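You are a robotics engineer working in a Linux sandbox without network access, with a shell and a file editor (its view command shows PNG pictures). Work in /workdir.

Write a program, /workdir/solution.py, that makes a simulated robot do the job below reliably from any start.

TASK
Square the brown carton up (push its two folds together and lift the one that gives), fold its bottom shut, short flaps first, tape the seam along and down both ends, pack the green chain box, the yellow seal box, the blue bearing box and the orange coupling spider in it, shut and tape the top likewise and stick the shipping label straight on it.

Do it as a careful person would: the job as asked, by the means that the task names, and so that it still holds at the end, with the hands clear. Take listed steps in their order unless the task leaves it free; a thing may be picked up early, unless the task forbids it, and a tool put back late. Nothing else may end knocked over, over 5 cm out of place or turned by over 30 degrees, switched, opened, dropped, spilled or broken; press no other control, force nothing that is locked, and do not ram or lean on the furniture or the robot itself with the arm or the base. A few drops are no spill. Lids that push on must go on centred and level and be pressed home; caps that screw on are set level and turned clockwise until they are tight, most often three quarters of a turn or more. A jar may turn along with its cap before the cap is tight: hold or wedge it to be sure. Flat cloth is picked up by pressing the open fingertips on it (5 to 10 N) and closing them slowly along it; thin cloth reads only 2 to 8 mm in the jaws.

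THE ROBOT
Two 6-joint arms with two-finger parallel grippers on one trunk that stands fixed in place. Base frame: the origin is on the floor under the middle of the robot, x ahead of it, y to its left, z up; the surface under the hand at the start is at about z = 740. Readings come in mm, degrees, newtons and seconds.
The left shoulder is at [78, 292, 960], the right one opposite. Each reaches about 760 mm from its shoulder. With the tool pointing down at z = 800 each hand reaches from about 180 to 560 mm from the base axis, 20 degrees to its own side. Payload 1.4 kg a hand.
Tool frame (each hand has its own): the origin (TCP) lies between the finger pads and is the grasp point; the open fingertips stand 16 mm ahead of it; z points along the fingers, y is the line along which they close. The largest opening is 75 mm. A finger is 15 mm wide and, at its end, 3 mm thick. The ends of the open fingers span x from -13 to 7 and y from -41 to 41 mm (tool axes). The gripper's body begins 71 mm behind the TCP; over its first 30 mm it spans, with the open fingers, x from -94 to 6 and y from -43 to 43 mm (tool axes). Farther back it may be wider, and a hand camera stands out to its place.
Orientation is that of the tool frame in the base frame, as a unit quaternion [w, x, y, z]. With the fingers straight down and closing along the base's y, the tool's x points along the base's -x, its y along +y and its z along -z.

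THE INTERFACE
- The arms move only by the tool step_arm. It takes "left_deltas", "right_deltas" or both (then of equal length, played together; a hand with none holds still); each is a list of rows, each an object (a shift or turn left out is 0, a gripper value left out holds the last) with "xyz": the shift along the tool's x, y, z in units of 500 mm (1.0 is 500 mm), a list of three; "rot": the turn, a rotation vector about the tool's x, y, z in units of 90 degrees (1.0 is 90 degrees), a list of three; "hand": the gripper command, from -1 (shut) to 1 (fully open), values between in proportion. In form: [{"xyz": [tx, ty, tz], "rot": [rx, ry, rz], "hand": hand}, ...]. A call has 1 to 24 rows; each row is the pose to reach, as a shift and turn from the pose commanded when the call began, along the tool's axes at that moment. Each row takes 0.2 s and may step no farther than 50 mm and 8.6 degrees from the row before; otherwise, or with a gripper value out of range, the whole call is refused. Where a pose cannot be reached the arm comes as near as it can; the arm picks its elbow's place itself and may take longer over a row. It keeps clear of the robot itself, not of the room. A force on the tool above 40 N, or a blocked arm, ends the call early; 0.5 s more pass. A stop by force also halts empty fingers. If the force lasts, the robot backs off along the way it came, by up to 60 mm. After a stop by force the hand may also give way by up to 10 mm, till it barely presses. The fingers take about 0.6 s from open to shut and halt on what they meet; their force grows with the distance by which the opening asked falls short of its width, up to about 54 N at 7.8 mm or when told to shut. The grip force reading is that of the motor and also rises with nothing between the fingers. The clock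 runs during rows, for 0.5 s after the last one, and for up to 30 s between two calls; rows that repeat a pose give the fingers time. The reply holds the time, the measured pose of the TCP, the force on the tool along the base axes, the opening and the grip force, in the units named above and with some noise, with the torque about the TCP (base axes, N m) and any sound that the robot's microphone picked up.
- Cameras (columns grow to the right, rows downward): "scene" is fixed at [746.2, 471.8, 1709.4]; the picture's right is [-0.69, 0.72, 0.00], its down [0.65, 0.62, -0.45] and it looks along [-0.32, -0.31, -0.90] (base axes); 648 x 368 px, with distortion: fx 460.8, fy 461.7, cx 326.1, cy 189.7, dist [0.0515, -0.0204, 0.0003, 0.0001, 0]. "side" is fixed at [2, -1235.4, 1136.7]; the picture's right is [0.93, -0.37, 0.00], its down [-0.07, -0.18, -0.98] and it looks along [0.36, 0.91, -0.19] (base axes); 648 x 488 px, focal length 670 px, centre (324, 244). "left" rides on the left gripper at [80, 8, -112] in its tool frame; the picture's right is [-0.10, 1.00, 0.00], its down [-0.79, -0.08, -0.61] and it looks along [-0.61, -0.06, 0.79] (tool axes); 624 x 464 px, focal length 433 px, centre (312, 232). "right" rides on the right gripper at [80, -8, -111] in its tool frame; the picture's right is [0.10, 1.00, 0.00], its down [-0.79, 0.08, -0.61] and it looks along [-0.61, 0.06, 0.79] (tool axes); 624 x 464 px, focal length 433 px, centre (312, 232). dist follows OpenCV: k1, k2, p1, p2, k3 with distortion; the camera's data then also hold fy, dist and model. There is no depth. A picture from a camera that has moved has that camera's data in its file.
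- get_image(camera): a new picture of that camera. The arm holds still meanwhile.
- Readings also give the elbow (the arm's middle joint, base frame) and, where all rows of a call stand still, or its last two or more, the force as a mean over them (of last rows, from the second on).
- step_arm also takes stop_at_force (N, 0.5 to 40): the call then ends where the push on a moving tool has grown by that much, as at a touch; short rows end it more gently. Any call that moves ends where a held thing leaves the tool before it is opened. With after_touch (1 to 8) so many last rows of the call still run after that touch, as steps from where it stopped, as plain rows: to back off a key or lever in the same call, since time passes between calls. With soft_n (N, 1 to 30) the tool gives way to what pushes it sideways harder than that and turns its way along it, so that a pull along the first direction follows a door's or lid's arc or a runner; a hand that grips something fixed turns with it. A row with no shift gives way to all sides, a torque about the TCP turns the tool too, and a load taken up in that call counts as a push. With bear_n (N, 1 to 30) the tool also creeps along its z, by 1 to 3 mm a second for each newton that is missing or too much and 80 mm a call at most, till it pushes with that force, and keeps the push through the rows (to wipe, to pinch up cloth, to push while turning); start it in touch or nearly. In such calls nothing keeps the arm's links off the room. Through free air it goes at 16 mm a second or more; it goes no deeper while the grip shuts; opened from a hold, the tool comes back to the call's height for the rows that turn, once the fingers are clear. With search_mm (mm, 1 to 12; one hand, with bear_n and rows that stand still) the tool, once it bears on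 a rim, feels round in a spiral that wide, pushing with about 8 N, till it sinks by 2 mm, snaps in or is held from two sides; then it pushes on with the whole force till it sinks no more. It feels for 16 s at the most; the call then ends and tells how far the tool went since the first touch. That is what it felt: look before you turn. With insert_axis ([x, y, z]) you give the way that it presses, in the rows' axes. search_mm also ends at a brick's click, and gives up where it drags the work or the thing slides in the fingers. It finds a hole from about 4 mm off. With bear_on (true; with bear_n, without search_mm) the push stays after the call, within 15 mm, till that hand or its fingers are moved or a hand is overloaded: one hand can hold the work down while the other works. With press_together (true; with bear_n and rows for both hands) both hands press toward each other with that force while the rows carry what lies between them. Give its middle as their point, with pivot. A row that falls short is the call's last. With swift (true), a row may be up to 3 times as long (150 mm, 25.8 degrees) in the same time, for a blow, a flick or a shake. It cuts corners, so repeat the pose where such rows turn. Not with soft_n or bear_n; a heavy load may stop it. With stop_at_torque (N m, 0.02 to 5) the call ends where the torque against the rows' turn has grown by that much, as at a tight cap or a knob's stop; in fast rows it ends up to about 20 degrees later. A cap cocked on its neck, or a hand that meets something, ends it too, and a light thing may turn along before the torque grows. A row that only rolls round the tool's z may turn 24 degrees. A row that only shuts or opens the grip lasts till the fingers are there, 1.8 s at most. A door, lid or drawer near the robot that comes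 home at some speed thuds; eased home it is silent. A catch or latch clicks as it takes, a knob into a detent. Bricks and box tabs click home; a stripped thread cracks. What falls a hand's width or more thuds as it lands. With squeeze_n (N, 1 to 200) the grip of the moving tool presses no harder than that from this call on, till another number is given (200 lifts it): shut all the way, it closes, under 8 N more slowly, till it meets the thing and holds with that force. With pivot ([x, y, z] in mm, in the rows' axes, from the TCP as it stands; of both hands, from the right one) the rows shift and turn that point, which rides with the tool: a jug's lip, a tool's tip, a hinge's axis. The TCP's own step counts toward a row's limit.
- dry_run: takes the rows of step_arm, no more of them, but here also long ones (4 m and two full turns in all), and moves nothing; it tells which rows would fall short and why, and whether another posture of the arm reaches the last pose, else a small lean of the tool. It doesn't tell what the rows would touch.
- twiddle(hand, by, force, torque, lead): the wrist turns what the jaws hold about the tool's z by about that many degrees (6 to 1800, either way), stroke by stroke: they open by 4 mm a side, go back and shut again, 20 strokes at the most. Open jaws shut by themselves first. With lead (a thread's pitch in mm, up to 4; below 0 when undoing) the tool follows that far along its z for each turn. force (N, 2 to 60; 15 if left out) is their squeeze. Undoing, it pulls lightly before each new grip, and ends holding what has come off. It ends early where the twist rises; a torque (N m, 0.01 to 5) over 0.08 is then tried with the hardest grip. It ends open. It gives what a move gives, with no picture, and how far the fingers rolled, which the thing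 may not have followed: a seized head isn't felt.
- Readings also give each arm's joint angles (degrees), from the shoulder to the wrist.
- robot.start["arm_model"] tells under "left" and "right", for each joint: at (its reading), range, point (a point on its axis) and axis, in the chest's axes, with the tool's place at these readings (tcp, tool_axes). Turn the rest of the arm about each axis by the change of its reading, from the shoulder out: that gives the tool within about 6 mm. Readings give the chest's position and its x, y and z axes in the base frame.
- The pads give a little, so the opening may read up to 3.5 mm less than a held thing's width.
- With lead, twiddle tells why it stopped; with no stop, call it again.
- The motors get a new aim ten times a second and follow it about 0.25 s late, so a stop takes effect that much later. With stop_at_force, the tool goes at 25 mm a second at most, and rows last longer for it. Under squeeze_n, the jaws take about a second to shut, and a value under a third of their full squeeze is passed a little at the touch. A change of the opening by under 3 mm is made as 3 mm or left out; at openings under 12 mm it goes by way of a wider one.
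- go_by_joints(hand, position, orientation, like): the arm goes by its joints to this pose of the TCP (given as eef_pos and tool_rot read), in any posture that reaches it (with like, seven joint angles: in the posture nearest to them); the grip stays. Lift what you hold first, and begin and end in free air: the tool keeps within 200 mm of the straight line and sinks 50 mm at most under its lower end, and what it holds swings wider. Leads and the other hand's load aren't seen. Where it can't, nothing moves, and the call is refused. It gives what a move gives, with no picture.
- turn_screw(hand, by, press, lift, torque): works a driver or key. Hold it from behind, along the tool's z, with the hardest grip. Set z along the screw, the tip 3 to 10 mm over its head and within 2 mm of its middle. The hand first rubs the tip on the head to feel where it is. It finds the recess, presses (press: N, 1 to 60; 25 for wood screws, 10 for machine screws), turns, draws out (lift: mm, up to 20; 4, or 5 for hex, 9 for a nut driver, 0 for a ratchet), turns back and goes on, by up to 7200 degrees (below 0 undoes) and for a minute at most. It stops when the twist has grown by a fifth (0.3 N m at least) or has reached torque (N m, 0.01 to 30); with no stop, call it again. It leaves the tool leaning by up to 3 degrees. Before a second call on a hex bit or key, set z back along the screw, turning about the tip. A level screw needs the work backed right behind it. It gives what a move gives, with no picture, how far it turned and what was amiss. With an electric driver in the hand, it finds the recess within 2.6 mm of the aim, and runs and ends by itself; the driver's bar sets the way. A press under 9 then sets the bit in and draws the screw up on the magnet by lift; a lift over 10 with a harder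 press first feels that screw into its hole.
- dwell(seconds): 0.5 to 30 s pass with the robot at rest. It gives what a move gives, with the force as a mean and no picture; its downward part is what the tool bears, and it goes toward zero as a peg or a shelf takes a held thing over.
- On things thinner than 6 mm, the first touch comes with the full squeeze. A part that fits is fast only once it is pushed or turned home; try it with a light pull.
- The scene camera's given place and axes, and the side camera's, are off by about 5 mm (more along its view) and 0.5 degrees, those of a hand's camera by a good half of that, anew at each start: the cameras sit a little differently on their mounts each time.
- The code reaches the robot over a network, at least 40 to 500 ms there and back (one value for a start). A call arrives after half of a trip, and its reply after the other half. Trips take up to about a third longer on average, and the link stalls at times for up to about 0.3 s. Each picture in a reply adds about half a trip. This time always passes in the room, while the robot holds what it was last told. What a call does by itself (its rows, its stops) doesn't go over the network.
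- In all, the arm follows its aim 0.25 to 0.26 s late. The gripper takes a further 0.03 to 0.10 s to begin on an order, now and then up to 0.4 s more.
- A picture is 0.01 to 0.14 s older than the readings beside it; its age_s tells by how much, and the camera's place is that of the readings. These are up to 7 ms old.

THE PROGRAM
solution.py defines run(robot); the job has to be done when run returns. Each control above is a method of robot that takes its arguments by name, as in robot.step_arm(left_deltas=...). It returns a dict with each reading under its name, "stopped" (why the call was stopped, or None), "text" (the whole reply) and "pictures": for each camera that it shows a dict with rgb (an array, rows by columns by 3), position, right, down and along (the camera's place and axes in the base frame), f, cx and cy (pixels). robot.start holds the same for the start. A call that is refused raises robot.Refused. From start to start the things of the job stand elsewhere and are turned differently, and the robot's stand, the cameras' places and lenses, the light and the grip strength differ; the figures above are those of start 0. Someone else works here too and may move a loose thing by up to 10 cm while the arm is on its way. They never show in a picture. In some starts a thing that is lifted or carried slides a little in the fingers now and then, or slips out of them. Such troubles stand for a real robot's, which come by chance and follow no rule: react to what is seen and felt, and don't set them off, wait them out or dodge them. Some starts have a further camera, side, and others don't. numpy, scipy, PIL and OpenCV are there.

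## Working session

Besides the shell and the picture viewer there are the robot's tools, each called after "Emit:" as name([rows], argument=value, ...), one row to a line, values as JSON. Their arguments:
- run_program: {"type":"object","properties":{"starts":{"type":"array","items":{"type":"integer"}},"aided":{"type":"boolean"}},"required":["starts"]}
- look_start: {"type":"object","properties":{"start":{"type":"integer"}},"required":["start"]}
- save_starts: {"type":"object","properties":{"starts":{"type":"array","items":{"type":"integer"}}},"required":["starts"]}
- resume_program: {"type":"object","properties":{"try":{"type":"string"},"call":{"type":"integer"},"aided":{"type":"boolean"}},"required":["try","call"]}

Start 0 reads:
time_s: 0.0
left_eef_pos: [280.4, 181.1, 1005.5]
left_tool_rot: [0.0, 0.003, 1.0, -0.004]
left_force: [0.1, 0.0, 0.8]
left_torque: [0.01, 0.0, 0.02]
left_grip_width: 75.1
left_grip_force: 0.1
left_joint angles: [24.1, 3.9, 0.0, 94.7, 81.2, 89.7, 23.8]
left_elbow: [95.0, 284.0, 1222.9]
right_eef_pos: [271.4, -24.5, 956.2]
right_tool_rot: [-0.001, -0.001, 1.0, 0.004]
right_force: [-1.1, -0.1, -0.5]
right_torque: [0.03, 0.0, -0.01]
right_grip_width: 75.1
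right_grip_force: 0.1
right_joint angles: [47.0, 22.8, 0.0, 82.5, 74.3, 89.6, 46.8]
right_elbow: [142.9, -211.0, 1202.9]
chest position: [0.1, -0.0, 960.1]
chest axes: [[1.0, -0.0004, 0.0], [0.0004, 1.0, 0.0], [0.0, 0.0, 1.0]]
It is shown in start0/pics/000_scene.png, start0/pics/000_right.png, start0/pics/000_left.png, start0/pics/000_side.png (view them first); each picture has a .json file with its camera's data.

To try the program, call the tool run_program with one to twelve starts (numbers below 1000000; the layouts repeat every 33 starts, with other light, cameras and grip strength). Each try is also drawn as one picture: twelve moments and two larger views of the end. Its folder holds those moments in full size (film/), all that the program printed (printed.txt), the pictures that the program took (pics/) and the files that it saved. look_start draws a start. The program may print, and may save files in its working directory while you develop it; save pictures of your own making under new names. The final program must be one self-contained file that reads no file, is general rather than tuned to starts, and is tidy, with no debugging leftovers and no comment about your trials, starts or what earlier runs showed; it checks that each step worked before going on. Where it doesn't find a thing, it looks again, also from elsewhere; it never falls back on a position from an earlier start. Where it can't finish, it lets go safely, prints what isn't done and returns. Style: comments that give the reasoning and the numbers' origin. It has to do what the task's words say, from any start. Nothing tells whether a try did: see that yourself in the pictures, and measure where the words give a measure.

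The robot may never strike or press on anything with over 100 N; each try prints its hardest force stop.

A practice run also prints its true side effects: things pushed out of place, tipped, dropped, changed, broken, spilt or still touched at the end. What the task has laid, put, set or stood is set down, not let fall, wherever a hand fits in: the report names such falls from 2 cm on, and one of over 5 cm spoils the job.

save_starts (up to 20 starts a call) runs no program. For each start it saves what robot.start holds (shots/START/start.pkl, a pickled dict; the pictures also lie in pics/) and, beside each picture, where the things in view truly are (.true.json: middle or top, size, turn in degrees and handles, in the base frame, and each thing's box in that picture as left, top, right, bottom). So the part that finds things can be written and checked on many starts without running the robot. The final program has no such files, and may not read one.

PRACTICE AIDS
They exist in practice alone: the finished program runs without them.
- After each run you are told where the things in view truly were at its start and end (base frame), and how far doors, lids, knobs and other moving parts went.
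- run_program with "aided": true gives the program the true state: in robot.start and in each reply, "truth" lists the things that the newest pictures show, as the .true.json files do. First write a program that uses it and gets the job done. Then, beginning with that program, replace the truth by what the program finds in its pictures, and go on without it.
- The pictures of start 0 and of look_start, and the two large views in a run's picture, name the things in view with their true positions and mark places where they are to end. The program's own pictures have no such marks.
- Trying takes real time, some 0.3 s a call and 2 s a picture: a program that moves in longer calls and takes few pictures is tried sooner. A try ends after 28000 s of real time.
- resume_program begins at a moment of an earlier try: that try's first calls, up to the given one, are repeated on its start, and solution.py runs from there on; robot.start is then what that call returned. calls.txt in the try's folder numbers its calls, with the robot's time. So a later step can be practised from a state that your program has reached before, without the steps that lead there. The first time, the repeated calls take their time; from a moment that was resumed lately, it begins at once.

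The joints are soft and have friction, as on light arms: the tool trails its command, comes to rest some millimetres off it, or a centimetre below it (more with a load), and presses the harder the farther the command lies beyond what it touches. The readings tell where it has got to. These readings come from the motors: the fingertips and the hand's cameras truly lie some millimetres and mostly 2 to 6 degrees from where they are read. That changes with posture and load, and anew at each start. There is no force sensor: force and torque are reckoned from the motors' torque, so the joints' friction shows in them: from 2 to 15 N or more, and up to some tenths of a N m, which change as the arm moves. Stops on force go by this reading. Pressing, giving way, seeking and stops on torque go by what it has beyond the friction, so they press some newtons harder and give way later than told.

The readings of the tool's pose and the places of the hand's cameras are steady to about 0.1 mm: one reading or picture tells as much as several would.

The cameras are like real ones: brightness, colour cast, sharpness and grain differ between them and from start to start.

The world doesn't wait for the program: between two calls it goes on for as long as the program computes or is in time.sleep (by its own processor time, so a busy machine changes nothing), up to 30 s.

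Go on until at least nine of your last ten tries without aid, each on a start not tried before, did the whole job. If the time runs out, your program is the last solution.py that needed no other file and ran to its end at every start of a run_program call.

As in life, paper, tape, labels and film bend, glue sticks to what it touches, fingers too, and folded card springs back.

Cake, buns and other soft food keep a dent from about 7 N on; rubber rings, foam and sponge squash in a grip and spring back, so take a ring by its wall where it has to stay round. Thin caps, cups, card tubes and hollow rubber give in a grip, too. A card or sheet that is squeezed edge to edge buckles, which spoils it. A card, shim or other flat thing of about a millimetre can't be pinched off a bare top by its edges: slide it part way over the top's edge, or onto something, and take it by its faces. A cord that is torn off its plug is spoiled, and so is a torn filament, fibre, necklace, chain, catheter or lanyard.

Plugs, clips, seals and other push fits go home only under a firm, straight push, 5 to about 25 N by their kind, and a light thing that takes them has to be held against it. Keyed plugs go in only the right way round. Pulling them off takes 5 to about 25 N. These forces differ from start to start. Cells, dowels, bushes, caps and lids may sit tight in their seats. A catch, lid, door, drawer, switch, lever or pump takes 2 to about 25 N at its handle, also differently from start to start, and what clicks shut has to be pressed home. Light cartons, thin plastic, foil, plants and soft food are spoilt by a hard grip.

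```bash
cd /workdir; ls -laR . | head -60; cat start0/pics/*.json; nproc; free -g; python3 -V
```

```text
.:
total 16
drwxr-xr-x  4 agent agent 4096 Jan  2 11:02 .
drwxr-xr-x 22 root  root  4096 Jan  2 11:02 ..
drwxr-xr-x  2 agent agent 4096 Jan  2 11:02 pics
drwxr-xr-x  3 agent agent 4096 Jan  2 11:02 start0

./pics:
total 8
drwxr-xr-x 2 agent agent 4096 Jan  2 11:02 .
drwxr-xr-x 4 agent agent 4096 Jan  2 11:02 ..

./start0:
total 12
drwxr-xr-x 3 agent agent 4096 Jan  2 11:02 .
drwxr-xr-x 4 agent agent 4096 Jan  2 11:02 ..
drwxr-xr-x 2 agent agent 4096 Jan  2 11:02 pics

./start0/pics:
total 1472
drwxr-xr-x 2 agent agent   4096 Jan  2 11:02 .
drwxr-xr-x 3 agent agent   4096 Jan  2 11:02 ..
-rw-r--r-- 1 agent agent    197 Jan  1  1970 000_left.json
-rw-r--r-- 1 agent agent 372094 Jan  1  1970 000_left.png
-rw-r--r-- 1 agent agent    192 Jan  1  1970 000_right.json
-rw-r--r-- 1 agent agent 306555 Jan  1  1970 000_right.png
-rw-r--r-- 1 agent agent    274 Jan  1  1970 000_scene.json
-rw-r--r-- 1 agent agent 369499 Jan  1  1970 000_scene.png
-rw-r--r-- 1 agent agent    194 Jan  1  1970 000_side.json
-rw-r--r-- 1 agent agent 428832 Jan  1  1970 000_side.png
{"position": [200.7, 189.8, 1116.9], "right": [0.1031, 0.9946, -0.0051], "down": [0.787, -0.0785, 0.6119], "along": [0.6083, -0.0672, -0.7909], "f": 432.8, "cx": 312.0, "cy": 232.0, "age_s": 0.043}{"position": [191.8, -34.1, 1068.2], "right": [-0.099, 0.9951, 0.01], "down": [0.788, 0.0721, 0.6115], "along": [0.6077, 0.0684, -0.7912], "f": 432.8, "cx": 312.0, "cy": 232.0, "age_s": 0.057}{"position": [746.2, 471.8, 1709.4], "right": [-0.6915, 0.7224, 0.0], "down": [0.6469, 0.6192, -0.4451], "along": [-0.3215, -0.3078, -0.8955], "f": 460.8, "cx": 326.1, "cy": 189.7, "fy": 461.7, "dist": [0.0515, -0.0204, 0.0003, 0.0001, 0],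 "model": "radial", "age_s": 0.128}{"position": [2.0, -1235.4, 1136.7], "right": [0.929, -0.3702, 0.0], "down": [-0.0699, -0.1754, -0.982], "along": [0.3635, 0.9123, -0.1888], "f": 670.4, "cx": 324.0, "cy": 244.0, "age_s": 0.114}2
               total        used        free      shared  buff/cache   available
Mem:               3           0           3           0           0           3
Swap:              0           0           0
Python 3.13.15
```

View /workdir/start0/pics/000_scene.png

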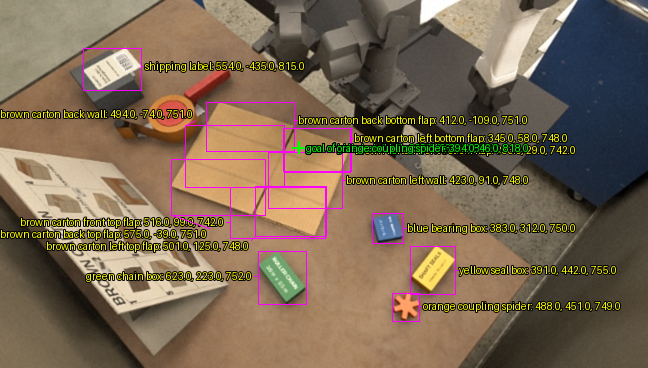

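View /workdir/start0/pics/000_right.png

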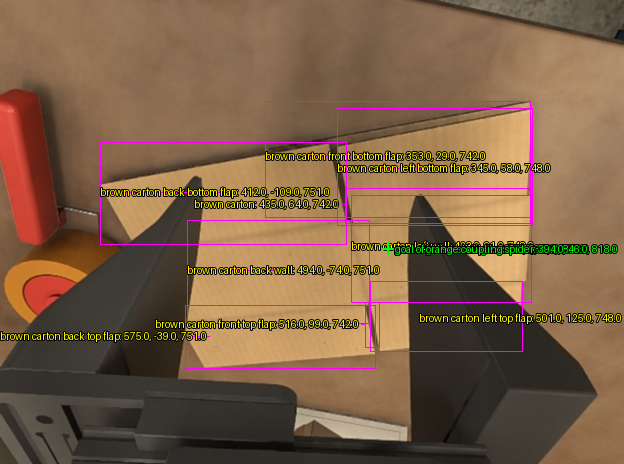

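View /workdir/start0/pics/000_left.png

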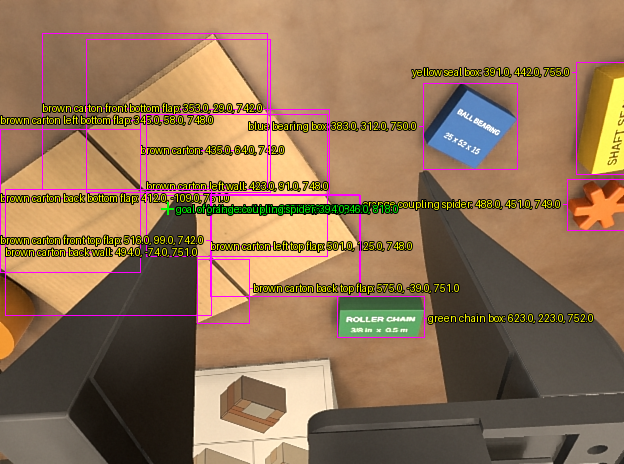

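View /workdir/start0/pics/000_side.png

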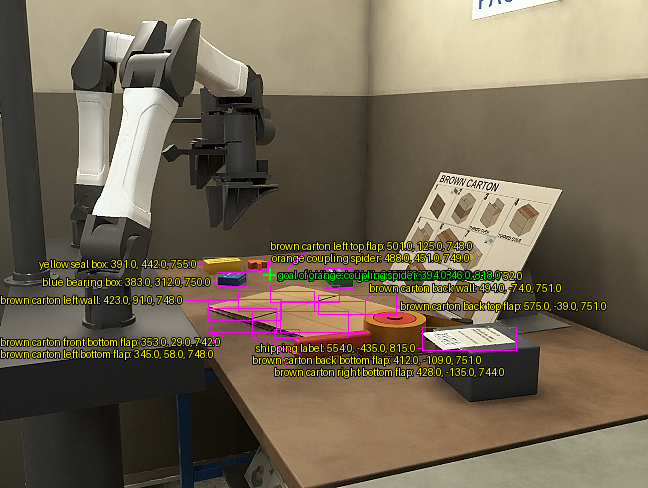

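Emit:
save_starts(starts=[0,1,2,3,4,5,6,7,8,9,10,11,12,13,14,15,16,17,18,19])

```text
shots/0: start.pkl, pics/000_scene.true.json, pics/000_right.true.json, pics/000_left.true.json, pics/000_side.true.json
shots/1: start.pkl, pics/000_scene.true.json, pics/000_right.true.json, pics/000_left.true.json, pics/000_side.true.json
shots/2: start.pkl, pics/000_scene.true.json, pics/000_right.true.json, pics/000_left.true.json, pics/000_side.true.json
shots/3: start.pkl, pics/000_scene.true.json, pics/000_right.true.json, pics/000_left.true.json, pics/000_side.true.json
shots/4: start.pkl, pics/000_scene.true.json, pics/000_right.true.json, pics/000_left.true.json, pics/000_side.true.json
shots/5: start.pkl, pics/000_scene.true.json, pics/000_right.true.json, pics/000_left.true.json, pics/000_side.true.json
shots/6: start.pkl, pics/000_scene.true.json, pics/000_right.true.json, pics/000_left.true.json, pics/000_side.true.json
shots/7: start.pkl, pics/000_scene.true.json, pics/000_right.true.json, pics/000_left.true.json, pics/000_side.true.json
shots/8: start.pkl, pics/000_scene.true.json, pics/000_right.true.json, pics/000_left.true.json, pics/000_side.true.json
shots/9: start.pkl, pics/000_scene.true.json, pics/000_right.true.json, pics/000_left.true.json, pics/000_side.true.json
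shots/10: start.pkl, pics/000_scene.true.json, pics/000_right.true.json, pics/000_left.true.json, pics/000_side.true.json
shots/11: start.pkl, pics/000_scene.true.json, pics/000_right.true.json, pics/000_left.true.json, pics/000_side.true.json
shots/12: start.pkl, pics/000_scene.true.json, pics/000_right.true.json, pics/000_left.true.json, pics/000_side.true.json
shots/13: start.pkl, pics/000_scene.true.json, pics/000_right.true.json, pics/000_left.true.json, pics/000_side.true.json
shots/14: start.pkl, pics/000_scene.true.json, pics/000_right.true.json, pics/000_left.true.json, pics/000_side.true.json
shots/15: start.pkl, pics/000_scene.true.json, pics/000_right.true.json, pics/000_left.true.json, pics/000_side.true.json
shots/16: start.pkl, pics/000_scene.true.json, pics/000_right.true.json, pics/000_left.true.json, pics/000_side.true.json
shots/17: start.pkl, pics/000_scene.true.json, pics/000_right.true.json, pics/000_left.true.json, pics/000_side.true.json
shots/18: start.pkl, pics/000_scene.true.json, pics/000_right.true.json, pics/000_left.true.json, pics/000_side.true.json
shots/19: start.pkl, pics/000_scene.true.json, pics/000_right.true.json, pics/000_left.true.json, pics/000_side.true.json
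```

```bash
cd /workdir; ls shots/0 shots/0/pics; cat shots/0/pics/000_scene.true.json; echo; python3 -c "
import pickle
d=pickle.load(open('shots/0/start.pkl','rb'))
for k,v in d.items():
    if k=='pictures':
        for c,p in v.items(): print(c,{a:(b if a!='rgb' else b.shape) for a,b in p.items()})
    else: print(k,':',v)
"; pip list 2>/dev/null
```

```text
shots/0:
pics
start.pkl

shots/0/pics:
000_left.json
000_left.png
000_left.true.json
000_right.json
000_right.png
000_right.true.json
000_scene.json
000_scene.png
000_scene.true.json
000_side.json
000_side.png
000_side.true.json
{"time_s": 0.0, "things": [{"name": "brown carton", "centre": [435.0, 64.0, 742.0], "size": [210.0, 101.0, 4.0], "yaw": -67.0, "tilt": 0, "foot_top_z": [740.0, 743.0]}, {"name": "green chain box", "centre": [623.0, 223.0, 752.0], "size": [100.0, 50.0, 24.0], "yaw": 82.0, "tilt": 0, "foot_top_z": [740.0, 764.0], "box": [258, 251, 306, 304]}, {"name": "brown carton inside", "top": [394.0, 46.0, 818.0], "size": [198.0, 138.0], "yaw": -67.0}, {"name": "yellow seal box", "centre": [391.0, 442.0, 755.0], "size": [88.0, 48.0, 30.0], "yaw": -177.0, "tilt": 0, "foot_top_z": [740.0, 770.0], "box": [410, 246, 455, 294]}, {"name": "blue bearing box", "centre": [383.0, 312.0, 750.0], "size": [55.0, 55.0, 20.0], "yaw": 55.0, "tilt": 0, "foot_top_z": [740.0, 760.0], "box": [372, 213, 403, 243]}, {"name": "orange coupling spider", "centre": [488.0, 451.0, 749.0], "size": [54.0, 52.0, 18.0], "yaw": -32.0, "tilt": 0, "foot_top_z": [740.0, 758.0], "box": [392, 293, 419, 321]}, {"name": "shipping label", "centre": [554.0, -435.0, 815.0], "size": [76.0, 114.0, 0.0], "yaw": -97.0, "tilt": 0, "foot_top_z": [814.0, 816.0], "box": [83, 48, 141, 90]}, {"name": "brown carton front bottom flap", "centre": [353.0,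 29.0, 742.0], "handles": [[312.0, 48.0, 742.0]], "moves": "turns", "axis": [-0.39, 0.92, 0.0], "pivot": [388.0, 44.0, 742.0], "now": 0.0, "shut_open": [90.0, 0.0], "box": [283, 128, 351, 171]}, {"name": "brown carton left bottom flap", "centre": [345.0, 58.0, 748.0], "handles": [[327.0, 24.0, 749.0]], "moves": "turns", "axis": [0.39, -0.92, 0.03], "pivot": [380.0, 73.0, 748.0], "now": 0.0, "shut_open": [90.0, 0.0], "box": [284, 128, 350, 172]}, {"name": "brown carton back bottom flap", "centre": [412.0, -109.0, 751.0], "handles": [[398.0, -152.0, 751.0]], "moves": "turns", "axis": [0.39, -0.92, 0.0], "pivot": [447.0, -94.0, 751.0], "now": 0.0, "shut_open": [90.0, 0.0], "box": [206, 102, 294, 151]}, {"name": "brown carton right bottom flap", "centre": [428.0, -135.0, 744.0], "handles": [[391.0, -125.0, 744.0]], "moves": "turns", "axis": [-0.39, 0.92, -0.03], "pivot": [463.0, -120.0, 744.0], "now": -0.0, "shut_open": [90.0, 0.0]}, {"name": "brown carton left wall", "centre": [423.0, 91.0, 748.0], "moves": "turns", "axis": [-0.92, -0.39, 0.0], "pivot": [452.0, 22.0, 749.0], "now": 2.0, "shut_open": [90.0, 0.0], "box": [268, 152, 342, 208]}, {"name": "brown carton back wall", "centre": [494.0, -74.0, 751.0], "moves": "turns", "axis": [-0.92, -0.39, 0.0], "pivot": [535.0, -171.0, 749.0], "now": 178.0, "shut_open": [90.0, 0.0], "box": [185, 125, 284, 187]}, {"name": "brown carton left top flap", "centre": [501.0, 125.0, 748.0], "handles": [[528.0, 137.0, 748.0]], "moves": "turns", "axis": [-0.39, 0.92, -0.03], "pivot": [466.0, 110.0, 748.0], "now": 0.0, "shut_open": [90.0, 0.0], "box": [255, 186, 326, 236]}, {"name": "brown carton front top flap", "centre": [516.0, 99.0, 742.0], "handles": [[543.0, 110.0, 742.0]], "moves": "turns", "axis": [0.39, -0.92, 0.0], "pivot": [481.0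, 84.0, 742.0], "now": 0.0, "shut_open": [90.0, 0.0], "box": [230, 187, 325, 238]}, {"name": "brown carton back top flap", "centre": [575.0, -39.0, 751.0], "handles": [[603.0, -27.0, 751.0]], "moves": "turns", "axis": [-0.39, 0.92, 0.0], "pivot": [540.0, -54.0, 751.0], "now": 0.0, "shut_open": [90.0, 0.0], "box": [171, 159, 265, 215]}]}
stopped : None
text : time_s: 0.0
left_eef_pos: [280.4, 181.1, 1005.5]
left_tool_rot: [0.0, 0.003, 1.0, -0.004]
left_force: [0.1, 0.0, 0.8]
left_torque: [0.01, 0.0, 0.02]
left_grip_width: 75.1
left_grip_force: 0.1
left_joint angles: [24.1, 3.9, 0.0, 94.7, 81.2, 89.7, 23.8]
left_elbow: [95.0, 284.0, 1222.9]
right_eef_pos: [271.4, -24.5, 956.2]
right_tool_rot: [-0.001, -0.001, 1.0, 0.004]
right_force: [-1.1, -0.1, -0.5]
right_torque: [0.03, 0.0, -0.01]
right_grip_width: 75.1
right_grip_force: 0.1
right_joint angles: [47.0, 22.8, 0.0, 82.5, 74.3, 89.6, 46.8]
right_elbow: [142.9, -211.0, 1202.9]
chest position: [0.1, -0.0, 960.1]
chest axes: [[1.0, -0.0004, 0.0], [0.0004, 1.0, 0.0], [0.0, 0.0, 1.0]]
time_s : 0.0
left_eef_pos : [280.4, 181.1, 1005.5]
left_tool_rot : [0.0, 0.003, 1.0, -0.004]
left_force : [0.1, 0.0, 0.8]
left_torque : [0.01, 0.0, 0.02]
left_grip_width : 75.1
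left_grip_force : 0.1
left_joint angles : [24.1, 3.9, 0.0, 94.7, 81.2, 89.7, 23.8]
left_elbow : [95.0, 284.0, 1222.9]
right_eef_pos : [271.4, -24.5, 956.2]
right_tool_rot : [-0.001, -0.001, 1.0, 0.004]
right_force : [-1.1, -0.1, -0.5]
right_torque : [0.03, 0.0, -0.01]
right_grip_width : 75.1
right_grip_force : 0.1
right_joint angles : [47.0, 22.8, 0.0, 82.5, 74.3, 89.6, 46.8]
right_elbow : [142.9, -211.0, 1202.9]
chest position : [0.1, -0.0, 960.1]
chest axes : [[1.0, -0.0004, 0.0], [0.0004, 1.0, 0.0], [0.0, 0.0, 1.0]]
scene {'position': array([ 746.2,  471.8, 1709.4]), 'right': array([-0.6915,  0.7224,  0.    ]), 'down': array([ 0.6469,  0.6192, -0.4451]), 'along': array([-0.3215, -0.3078, -0.8955]), 'f': 460.8, 'cx': 326.1, 'cy': 189.7, 'fy': 461.7, 'dist': array([ 0.0515, -0.0204,  0.0003,  0.0001,  0.    ]), 'model': 'radial', 'age_s': 0.128, 'rgb': (368, 648, 3)}
right {'position': array([ 191.8,  -34.1, 1068.2]), 'right': array([-0.099 ,  0.9951,  0.01  ]), 'down': array([0.788 , 0.0721, 0.6115]), 'along': array([ 0.6077,  0.0684, -0.7912]), 'f': 432.8, 'cx': 312.0, 'cy': 232.0, 'age_s': 0.057, 'rgb': (464, 624, 3)}
left {'position': array([ 200.7,  189.8, 1116.9]), 'right': array([ 0.1031,  0.9946, -0.0051]), 'down': array([ 0.787 , -0.0785,  0.6119]), 'along': array([ 0.6083, -0.0672, -0.7909]), 'f': 432.8, 'cx': 312.0, 'cy': 232.0, 'age_s': 0.043, 'rgb': (464, 624, 3)}
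side {'position': array([    2. , -1235.4,  1136.7]), 'right': array([ 0.929 , -0.3702,  0.    ]), 'down': array([-0.0699, -0.1754, -0.982 ]), 'along': array([ 0.3635,  0.9123, -0.1888]), 'f': 670.4, 'cx': 324.0, 'cy': 244.0, 'age_s': 0.114, 'rgb': (488, 648, 3)}
arm_model : {'left': {'at': [24.08, 3.92, 0.0, 94.69, 81.25, 89.68, 23.82], 'range': [[-148.0, 173.0], [-88.0, 118.0], [0.0, 0.0], [2.0, 175.0], [-88.0, 88.0], [2.0, 178.0], [-118.0, 118.0]], 'point': [[60.0, 300.0, -40.9], [78.2, 291.8, 0.0], [78.2, 291.8, 0.0], [94.7, 284.5, 263.4], [324.1, 182.0, 286.0], [360.3, 165.8, 212.1], [324.3, 181.7, 176.7]], 'axis': [[0.0, 0.0, -1.0], [0.408, 0.913, 0.0], [0.0, 0.0, 0.0], [0.408, 0.913, 0.0], [0.408, 0.913, 0.0], [0.913, -0.408, 0.0025], [0.0, 0.0061, 1.0]], 'slides': [False, False, False, False, False, False, False], 'tcp': [280.3, 181.1, 45.7], 'tool_axes': [[-1.0, 0.0045, -0.0001], [0.0045, 1.0, -0.0061], [0.0, -0.0061, -1.0]]}, 'right': {'at': [46.97, 22.81, 0.0, 82.53, 74.32, 89.59, 46.83], 'range': [[-148.0, 173.0], [-88.0, 118.0], [0.0, 0.0], [2.0, 175.0], [-88.0, 88.0], [2.0, 178.0], [-118.0, 118.0]], 'point': [[60.0, -300.0, -40.9], [73.6, -285.4, 0.0], [73.6, -285.4, 0.0], [143.5, -210.5, 243.4], [315.5, -26.2, 236.4], [342.8, 2.9, 162.6], [315.8, -25.6, 127.1]], 'axis': [[0.0, 0.0, 1.0], [-0.731, 0.6824, 0.0], [0.0, 0.0, 0.0], [-0.731, 0.6824, 0.0], [-0.731, 0.6824, 0.0], [-0.6824, -0.731, -0.0059], [-0.0012, 0.0092, -1.0]], 'slides': [False, False, False, False, False, False, False], 'tcp': [271.7, -24.5, -3.8], 'tool_axes': [[-1.0, -0.0025, 0.0011], [-0.0025, 1.0, 0.0092], [-0.0012, 0.0092, -1.0]]}}
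```

Emit:
save_starts(starts=[20,21,22,23,24,25,26,27,28,29,30,31,32])

```text
shots/20: start.pkl, pics/000_scene.true.json, pics/000_right.true.json, pics/000_left.true.json, pics/000_side.true.json
shots/21: start.pkl, pics/000_scene.true.json, pics/000_right.true.json, pics/000_left.true.json, pics/000_side.true.json
shots/22: start.pkl, pics/000_scene.true.json, pics/000_right.true.json, pics/000_left.true.json, pics/000_side.true.json
shots/23: start.pkl, pics/000_scene.true.json, pics/000_right.true.json, pics/000_left.true.json, pics/000_side.true.json
shots/24: start.pkl, pics/000_scene.true.json, pics/000_right.true.json, pics/000_left.true.json, pics/000_side.true.json
shots/25: start.pkl, pics/000_scene.true.json, pics/000_right.true.json, pics/000_left.true.json, pics/000_side.true.json
shots/26: start.pkl, pics/000_scene.true.json, pics/000_right.true.json, pics/000_left.true.json, pics/000_side.true.json
shots/27: start.pkl, pics/000_scene.true.json, pics/000_right.true.json, pics/000_left.true.json, pics/000_side.true.json
shots/28: start.pkl, pics/000_scene.true.json, pics/000_right.true.json, pics/000_left.true.json, pics/000_side.true.json
shots/29: start.pkl, pics/000_scene.true.json, pics/000_right.true.json, pics/000_left.true.json, pics/000_side.true.json
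shots/30: start.pkl, pics/000_scene.true.json, pics/000_right.true.json, pics/000_left.true.json, pics/000_side.true.json
shots/31: start.pkl, pics/000_scene.true.json, pics/000_right.true.json, pics/000_left.true.json, pics/000_side.true.json
shots/32: start.pkl, pics/000_scene.true.json, pics/000_right.true.json, pics/000_left.true.json, pics/000_side.true.json
```

```bash
cd /workdir; python3 -c "
import pickle,json,glob,numpy as np
from PIL import Image
for s in range(33):
    d=pickle.load(open(f'shots/{s}/start.pkl','rb'))
    T={}
    for f in glob.glob(f'shots/{s}/pics/*.true.json'):
        for t in json.load(open(f))['things']: T[t['name']]=t
    o=f'{s:2d} '+('S' if 'side' in d['pictures'] else '-')
    for n in ['brown carton','brown carton inside','green chain box','yellow seal box','blue bearing box','orange coupling spider','shipping label']:
        t=T.get(n)
        if t: o+=' | %s %s %s'%([int(x) for x in t.get('centre',t.get('top'))],[int(x) for x in t['size']] if n in ('brown carton','brown carton inside') or s<2 else '',int(t['yaw']))
        else: o+=' | none'
    print(o.replace(', ',','), d['chest position'], [n for n in T if not n.startswith('brown carton')][5:])
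ims=[pickle.load(open(f'shots/{s}/start.pkl','rb'))['pictures']['scene']['rgb'] for s in range(33)]
print(set(i.shape for i in ims))
for k in range(3):
    M=Image.new('RGB',(648*3,368*4))
    for j,i in enumerate(ims[k*12:k*12+12]): M.paste(Image.fromarray(i),(648*(j%3),368*(j//3)))
    M.save(f'/tmp/m{k}.png')
"; python3 -c "
import cv2,scipy,numpy,PIL;print(cv2.__version__,scipy.__version__,numpy.__version__,PIL.__version__)
import matplotlib"; which gcc g++ cc
```

```text
 0 S | [435,64,742] [210,101,4] -67 | [394,46,818] [198,138] -67 | [623,223,752] [100,50,24] 82 | [391,442,755] [88,48,30] -177 | [383,312,750] [55,55,20] 55 | [488,451,749] [54,52,18] -32 | [554,-435,815] [76,114,0] -97 [0.1, -0.0, 960.1] []
 1 S | [352,144,742] [210,101,4] -84 | [307,140,818] [198,138] -84 | [525,297,752] [100,50,24] -163 | [315,507,755] [88,48,30] 119 | [373,340,750] [55,55,20] 1 | [498,421,749] [54,52,18] 128 | [388,-412,815] [76,114,0] -95 [-0.1, 0.0, 960.0] []
 2 S | [423,76,742] [210,101,4] -88 | [379,75,818] [198,138] -88 | [562,421,752]  30 | [439,475,755]  116 | [494,257,750]  -48 | [629,299,749]  4 | [681,-441,815]  -84 [-0.0, 0.1, 960.0] []
 3 S | [457,19,742] [210,101,4] -71 | [415,4,818] [198,138] -71 | [473,447,752]  123 | [362,375,755]  10 | [379,277,750]  69 | [596,256,749]  86 | [503,-492,815]  -78 [0.0, 0.1, 960.0] ['red tape gun']
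 4 S | [515,165,742] [210,101,4] -78 | [471,155,819] [198,138] -78 | [401,597,752]  5 | [431,436,755]  -77 | [577,428,750]  53 | [348,313,749]  66 | [489,-338,815]  -101 [0.2, 0.0, 960.0] ['red tape gun']
 5 S | none | [322,46,818] [198,138] -81 | [564,264,752]  78 | [352,355,755]  30 | [327,487,750]  4 | [526,443,749]  136 | [469,-428,815]  -123 [0.1, -0.1, 959.9] ['label feeder', 'red tape gun']
 6 S | [449,0,742] [210,101,4] -79 | [405,-8,818] [198,138] -79 | [682,382,752]  78 | [484,348,755]  56 | [550,192,750]  45 | [705,32,749]  -58 | [562,-485,815]  -84 [0.1, 0.1, 960.0] []
 7 S | [504,16,742] [210,101,4] -96 | [460,21,818] [198,138] -96 | [588,213,752]  15 | [363,392,755]  -20 | [327,248,750]  87 | [448,205,749]  79 | [489,-503,815]  -66 [-0.1, 0.0, 959.9] ['red tape gun']
 8 S | [297,-32,742] [210,101,4] -95 | [252,-28,818] [198,138] -95 | [547,116,752]  -2 | [370,307,755]  163 | [234,352,750]  132 | [307,136,749]  -46 | [408,-554,815]  -56 [0.1, -0.1, 960.1] []
 9 S | none | [476,144,818] [198,138] -89 | [570,413,752]  125 | [364,466,755]  41 | [452,335,750]  -14 | [568,303,749]  -120 | [521,-403,815]  -128 [-0.0, -0.3, 959.9] ['red tape gun']
10 S | [354,89,742] [210,101,4] -84 | [310,84,818] [198,138] -84 | [411,485,752]  141 | [477,352,755]  -15 | [323,281,750]  -126 | [506,262,749]  92 | [453,-448,815]  -109 [-0.1, 0.0, 960.2] []
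11 S | [515,70,742] [210,101,4] -90 | [470,70,818] [198,138] -90 | [595,366,752]  170 | [476,414,755]  142 | [394,282,750]  -149 | [506,245,749]  -13 | [595,-420,815]  -90 [-0.0, 0.1, 959.9] []
12 S | [397,24,742] [210,101,4] -1 | [397,-20,818] [198,138] -1 | [412,318,752]  -85 | [317,370,755]  -60 | [313,257,750]  128 | [266,160,749]  76 | [420,-396,815]  -97 [0.0, -0.1, 960.1] ['red tape gun']
13 S | [416,69,742] [210,101,4] -92 | [371,71,818] [198,138] -92 | [592,328,752]  -128 | [401,318,755]  1 | [615,222,750]  -111 | [576,-34,749]  118 | [432,-443,815]  -122 [-0.0, 0.1, 960.1] []
14 S | [383,74,742] [210,101,4] -96 | [339,79,818] [198,138] -96 | [461,294,752]  130 | [358,343,755]  77 | [296,240,750]  -126 | [626,272,749]  144 | [546,-427,815]  -88 [-0.3, 0.0, 959.8] []
15 S | [465,120,742] [210,101,4] -90 | [420,120,818] [198,138] -90 | [552,482,752]  -63 | [413,514,755]  1 | [391,333,750]  -109 | [615,246,749]  126 | [545,-370,815]  -90 [-0.0, -0.1, 960.0] []
16 S | none | [446,78,818] [198,138] -90 | [561,374,752]  -67 | [404,454,755]  -96 | [417,240,750]  106 | [520,256,749]  25 | [434,-434,815]  -90 [0.3, -0.0, 959.9] ['red tape gun']
17 S | [461,97,742] [210,101,4] -66 | [421,79,818] [198,138] -66 | [470,394,752]  174 | [598,308,755]  -13 | [627,459,750]  -10 | [653,94,749]  -169 | [478,-413,815]  -58 [0.1, -0.1, 960.1] ['red tape gun']
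18 S | [453,131,742] [210,101,4] -71 | [411,116,818] [198,138] -71 | [671,406,752]  110 | [468,462,755]  -117 | [518,321,750]  155 | [619,260,749]  -42 | [481,-411,815]  -106 [-0.1, 0.1, 960.0] []
19 S | [366,37,742] [210,101,4] -62 | [326,16,818] [198,138] -62 | [565,346,752]  -85 | [468,234,755]  -166 | [409,332,750]  -170 | [351,452,749]  21 | [371,-445,815]  -63 [0.2, -0.0, 960.0] []
20 S | [402,56,742] [210,101,4] -90 | [357,56,818] [198,138] -90 | [406,277,752]  93 | [306,366,755]  -10 | [563,230,750]  64 | [249,227,749]  38 | [481,-442,815]  -112 [-0.1, -0.0, 959.9] []
21 S | [420,137,742] [210,101,4] -78 | [376,128,818] [198,138] -78 | [687,405,752]  -94 | [516,477,755]  54 | [518,359,750]  -156 | [606,188,749]  -85 | [552,-425,815]  -96 [-0.1, 0.0, 960.1] []
22 S | [320,69,742] [210,101,4] -85 | [275,65,818] [198,138] -85 | [379,255,752]  178 | [531,220,755]  146 | [270,237,750]  59 | [338,387,749]  88 | [404,-489,815]  -79 [0.0, -0.1, 959.9] []
23 S | [346,75,742] [210,101,4] -87 | [301,72,818] [198,138] -87 | [442,482,752]  159 | [414,312,755]  7 | [589,173,750]  -46 | [380,231,749]  -106 | [550,-463,815]  -73 [0.0, 0.3, 960.0] []
24 S | [451,103,742] [210,101,4] 1 | [451,58,818] [198,138] 1 | [467,452,752]  -124 | [368,556,755]  92 | [624,274,750]  -42 | [334,457,749]  -38 | [584,-383,815]  -86 [-0.1, 0.0, 960.1] ['red tape gun']
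25 S | none | [344,283,818] [198,138] -102 | [564,461,752]  124 | [366,612,755]  51 | [461,445,750]  101 | [559,177,749]  -105 | [513,-371,815]  -74 [0.1, -0.2, 960.0] ['label feeder', 'red tape gun']
26 S | [415,20,742] [210,101,4] -90 | [370,20,818] [198,138] -90 | [405,325,752]  163 | [289,394,755]  91 | [429,186,750]  -111 | [524,292,749]  117 | [560,-468,815]  -97 [0.1, -0.0, 960.1] []
27 S | none | [449,-85,818] [198,138] 14 | [623,300,752]  18 | [418,353,755]  -114 | [419,143,750]  -178 | [580,199,749]  137 | [422,-480,815]  -116 [0.0, 0.1, 960.0] ['label feeder', 'red tape gun']
28 S | [465,70,742] [210,101,4] -90 | [420,70,818] [198,138] -90 | [634,242,752]  -18 | [341,367,755]  -91 | [571,432,750]  -80 | [423,349,749]  116 | [545,-420,815]  -90 [0.1, 0.2, 960.1] []
29 S | [515,170,742] [210,101,4] -90 | [470,170,818] [198,138] -90 | [538,365,752]  28 | [430,575,755]  -48 | [659,335,750]  -6 | [650,492,749]  49 | [595,-320,815]  -90 [-0.0, 0.1, 960.2] ['red tape gun']
30 S | [465,20,742] [210,101,4] -90 | [420,20,818] [198,138] -90 | [513,227,752]  -104 | [628,191,755]  156 | [444,428,750]  -65 | [335,396,749]  5 | [545,-470,815]  -90 [-0.0, 0.2, 960.0] []
31 S | [459,47,742] [210,101,4] -102 | [415,56,818] [198,138] -102 | [460,315,752]  -83 | [584,368,755]  66 | [354,357,750]  -62 | [578,239,749]  -37 | [463,-437,815]  -127 [-0.0, -0.1, 960.1] []
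32 S | [410,52,742] [210,101,4] -71 | [368,37,818] [198,138] -71 | [481,425,752]  -30 | [326,355,755]  171 | [308,270,750]  23 | [408,250,749]  -41 | [385,-477,815]  -83 [0.0, -0.1, 960.1] ['red tape gun']
{(368, 648, 3)}
4.12.0 1.16.1 2.3.5 12.3.0Traceback (most recent call last):
  File "<string>", line 3, in <module>
    import matplotlib
ModuleNotFoundError: No module named 'matplotlib'
which: no gcc in (/usr/local/sbin:/usr/local/bin:/usr/sbin:/usr/bin:/sbin:/bin)
which: no g++ in (/usr/local/sbin:/usr/local/bin:/usr/sbin:/usr/bin:/sbin:/bin)
which: no cc in (/usr/local/sbin:/usr/local/bin:/usr/sbin:/usr/bin:/sbin:/bin)
```

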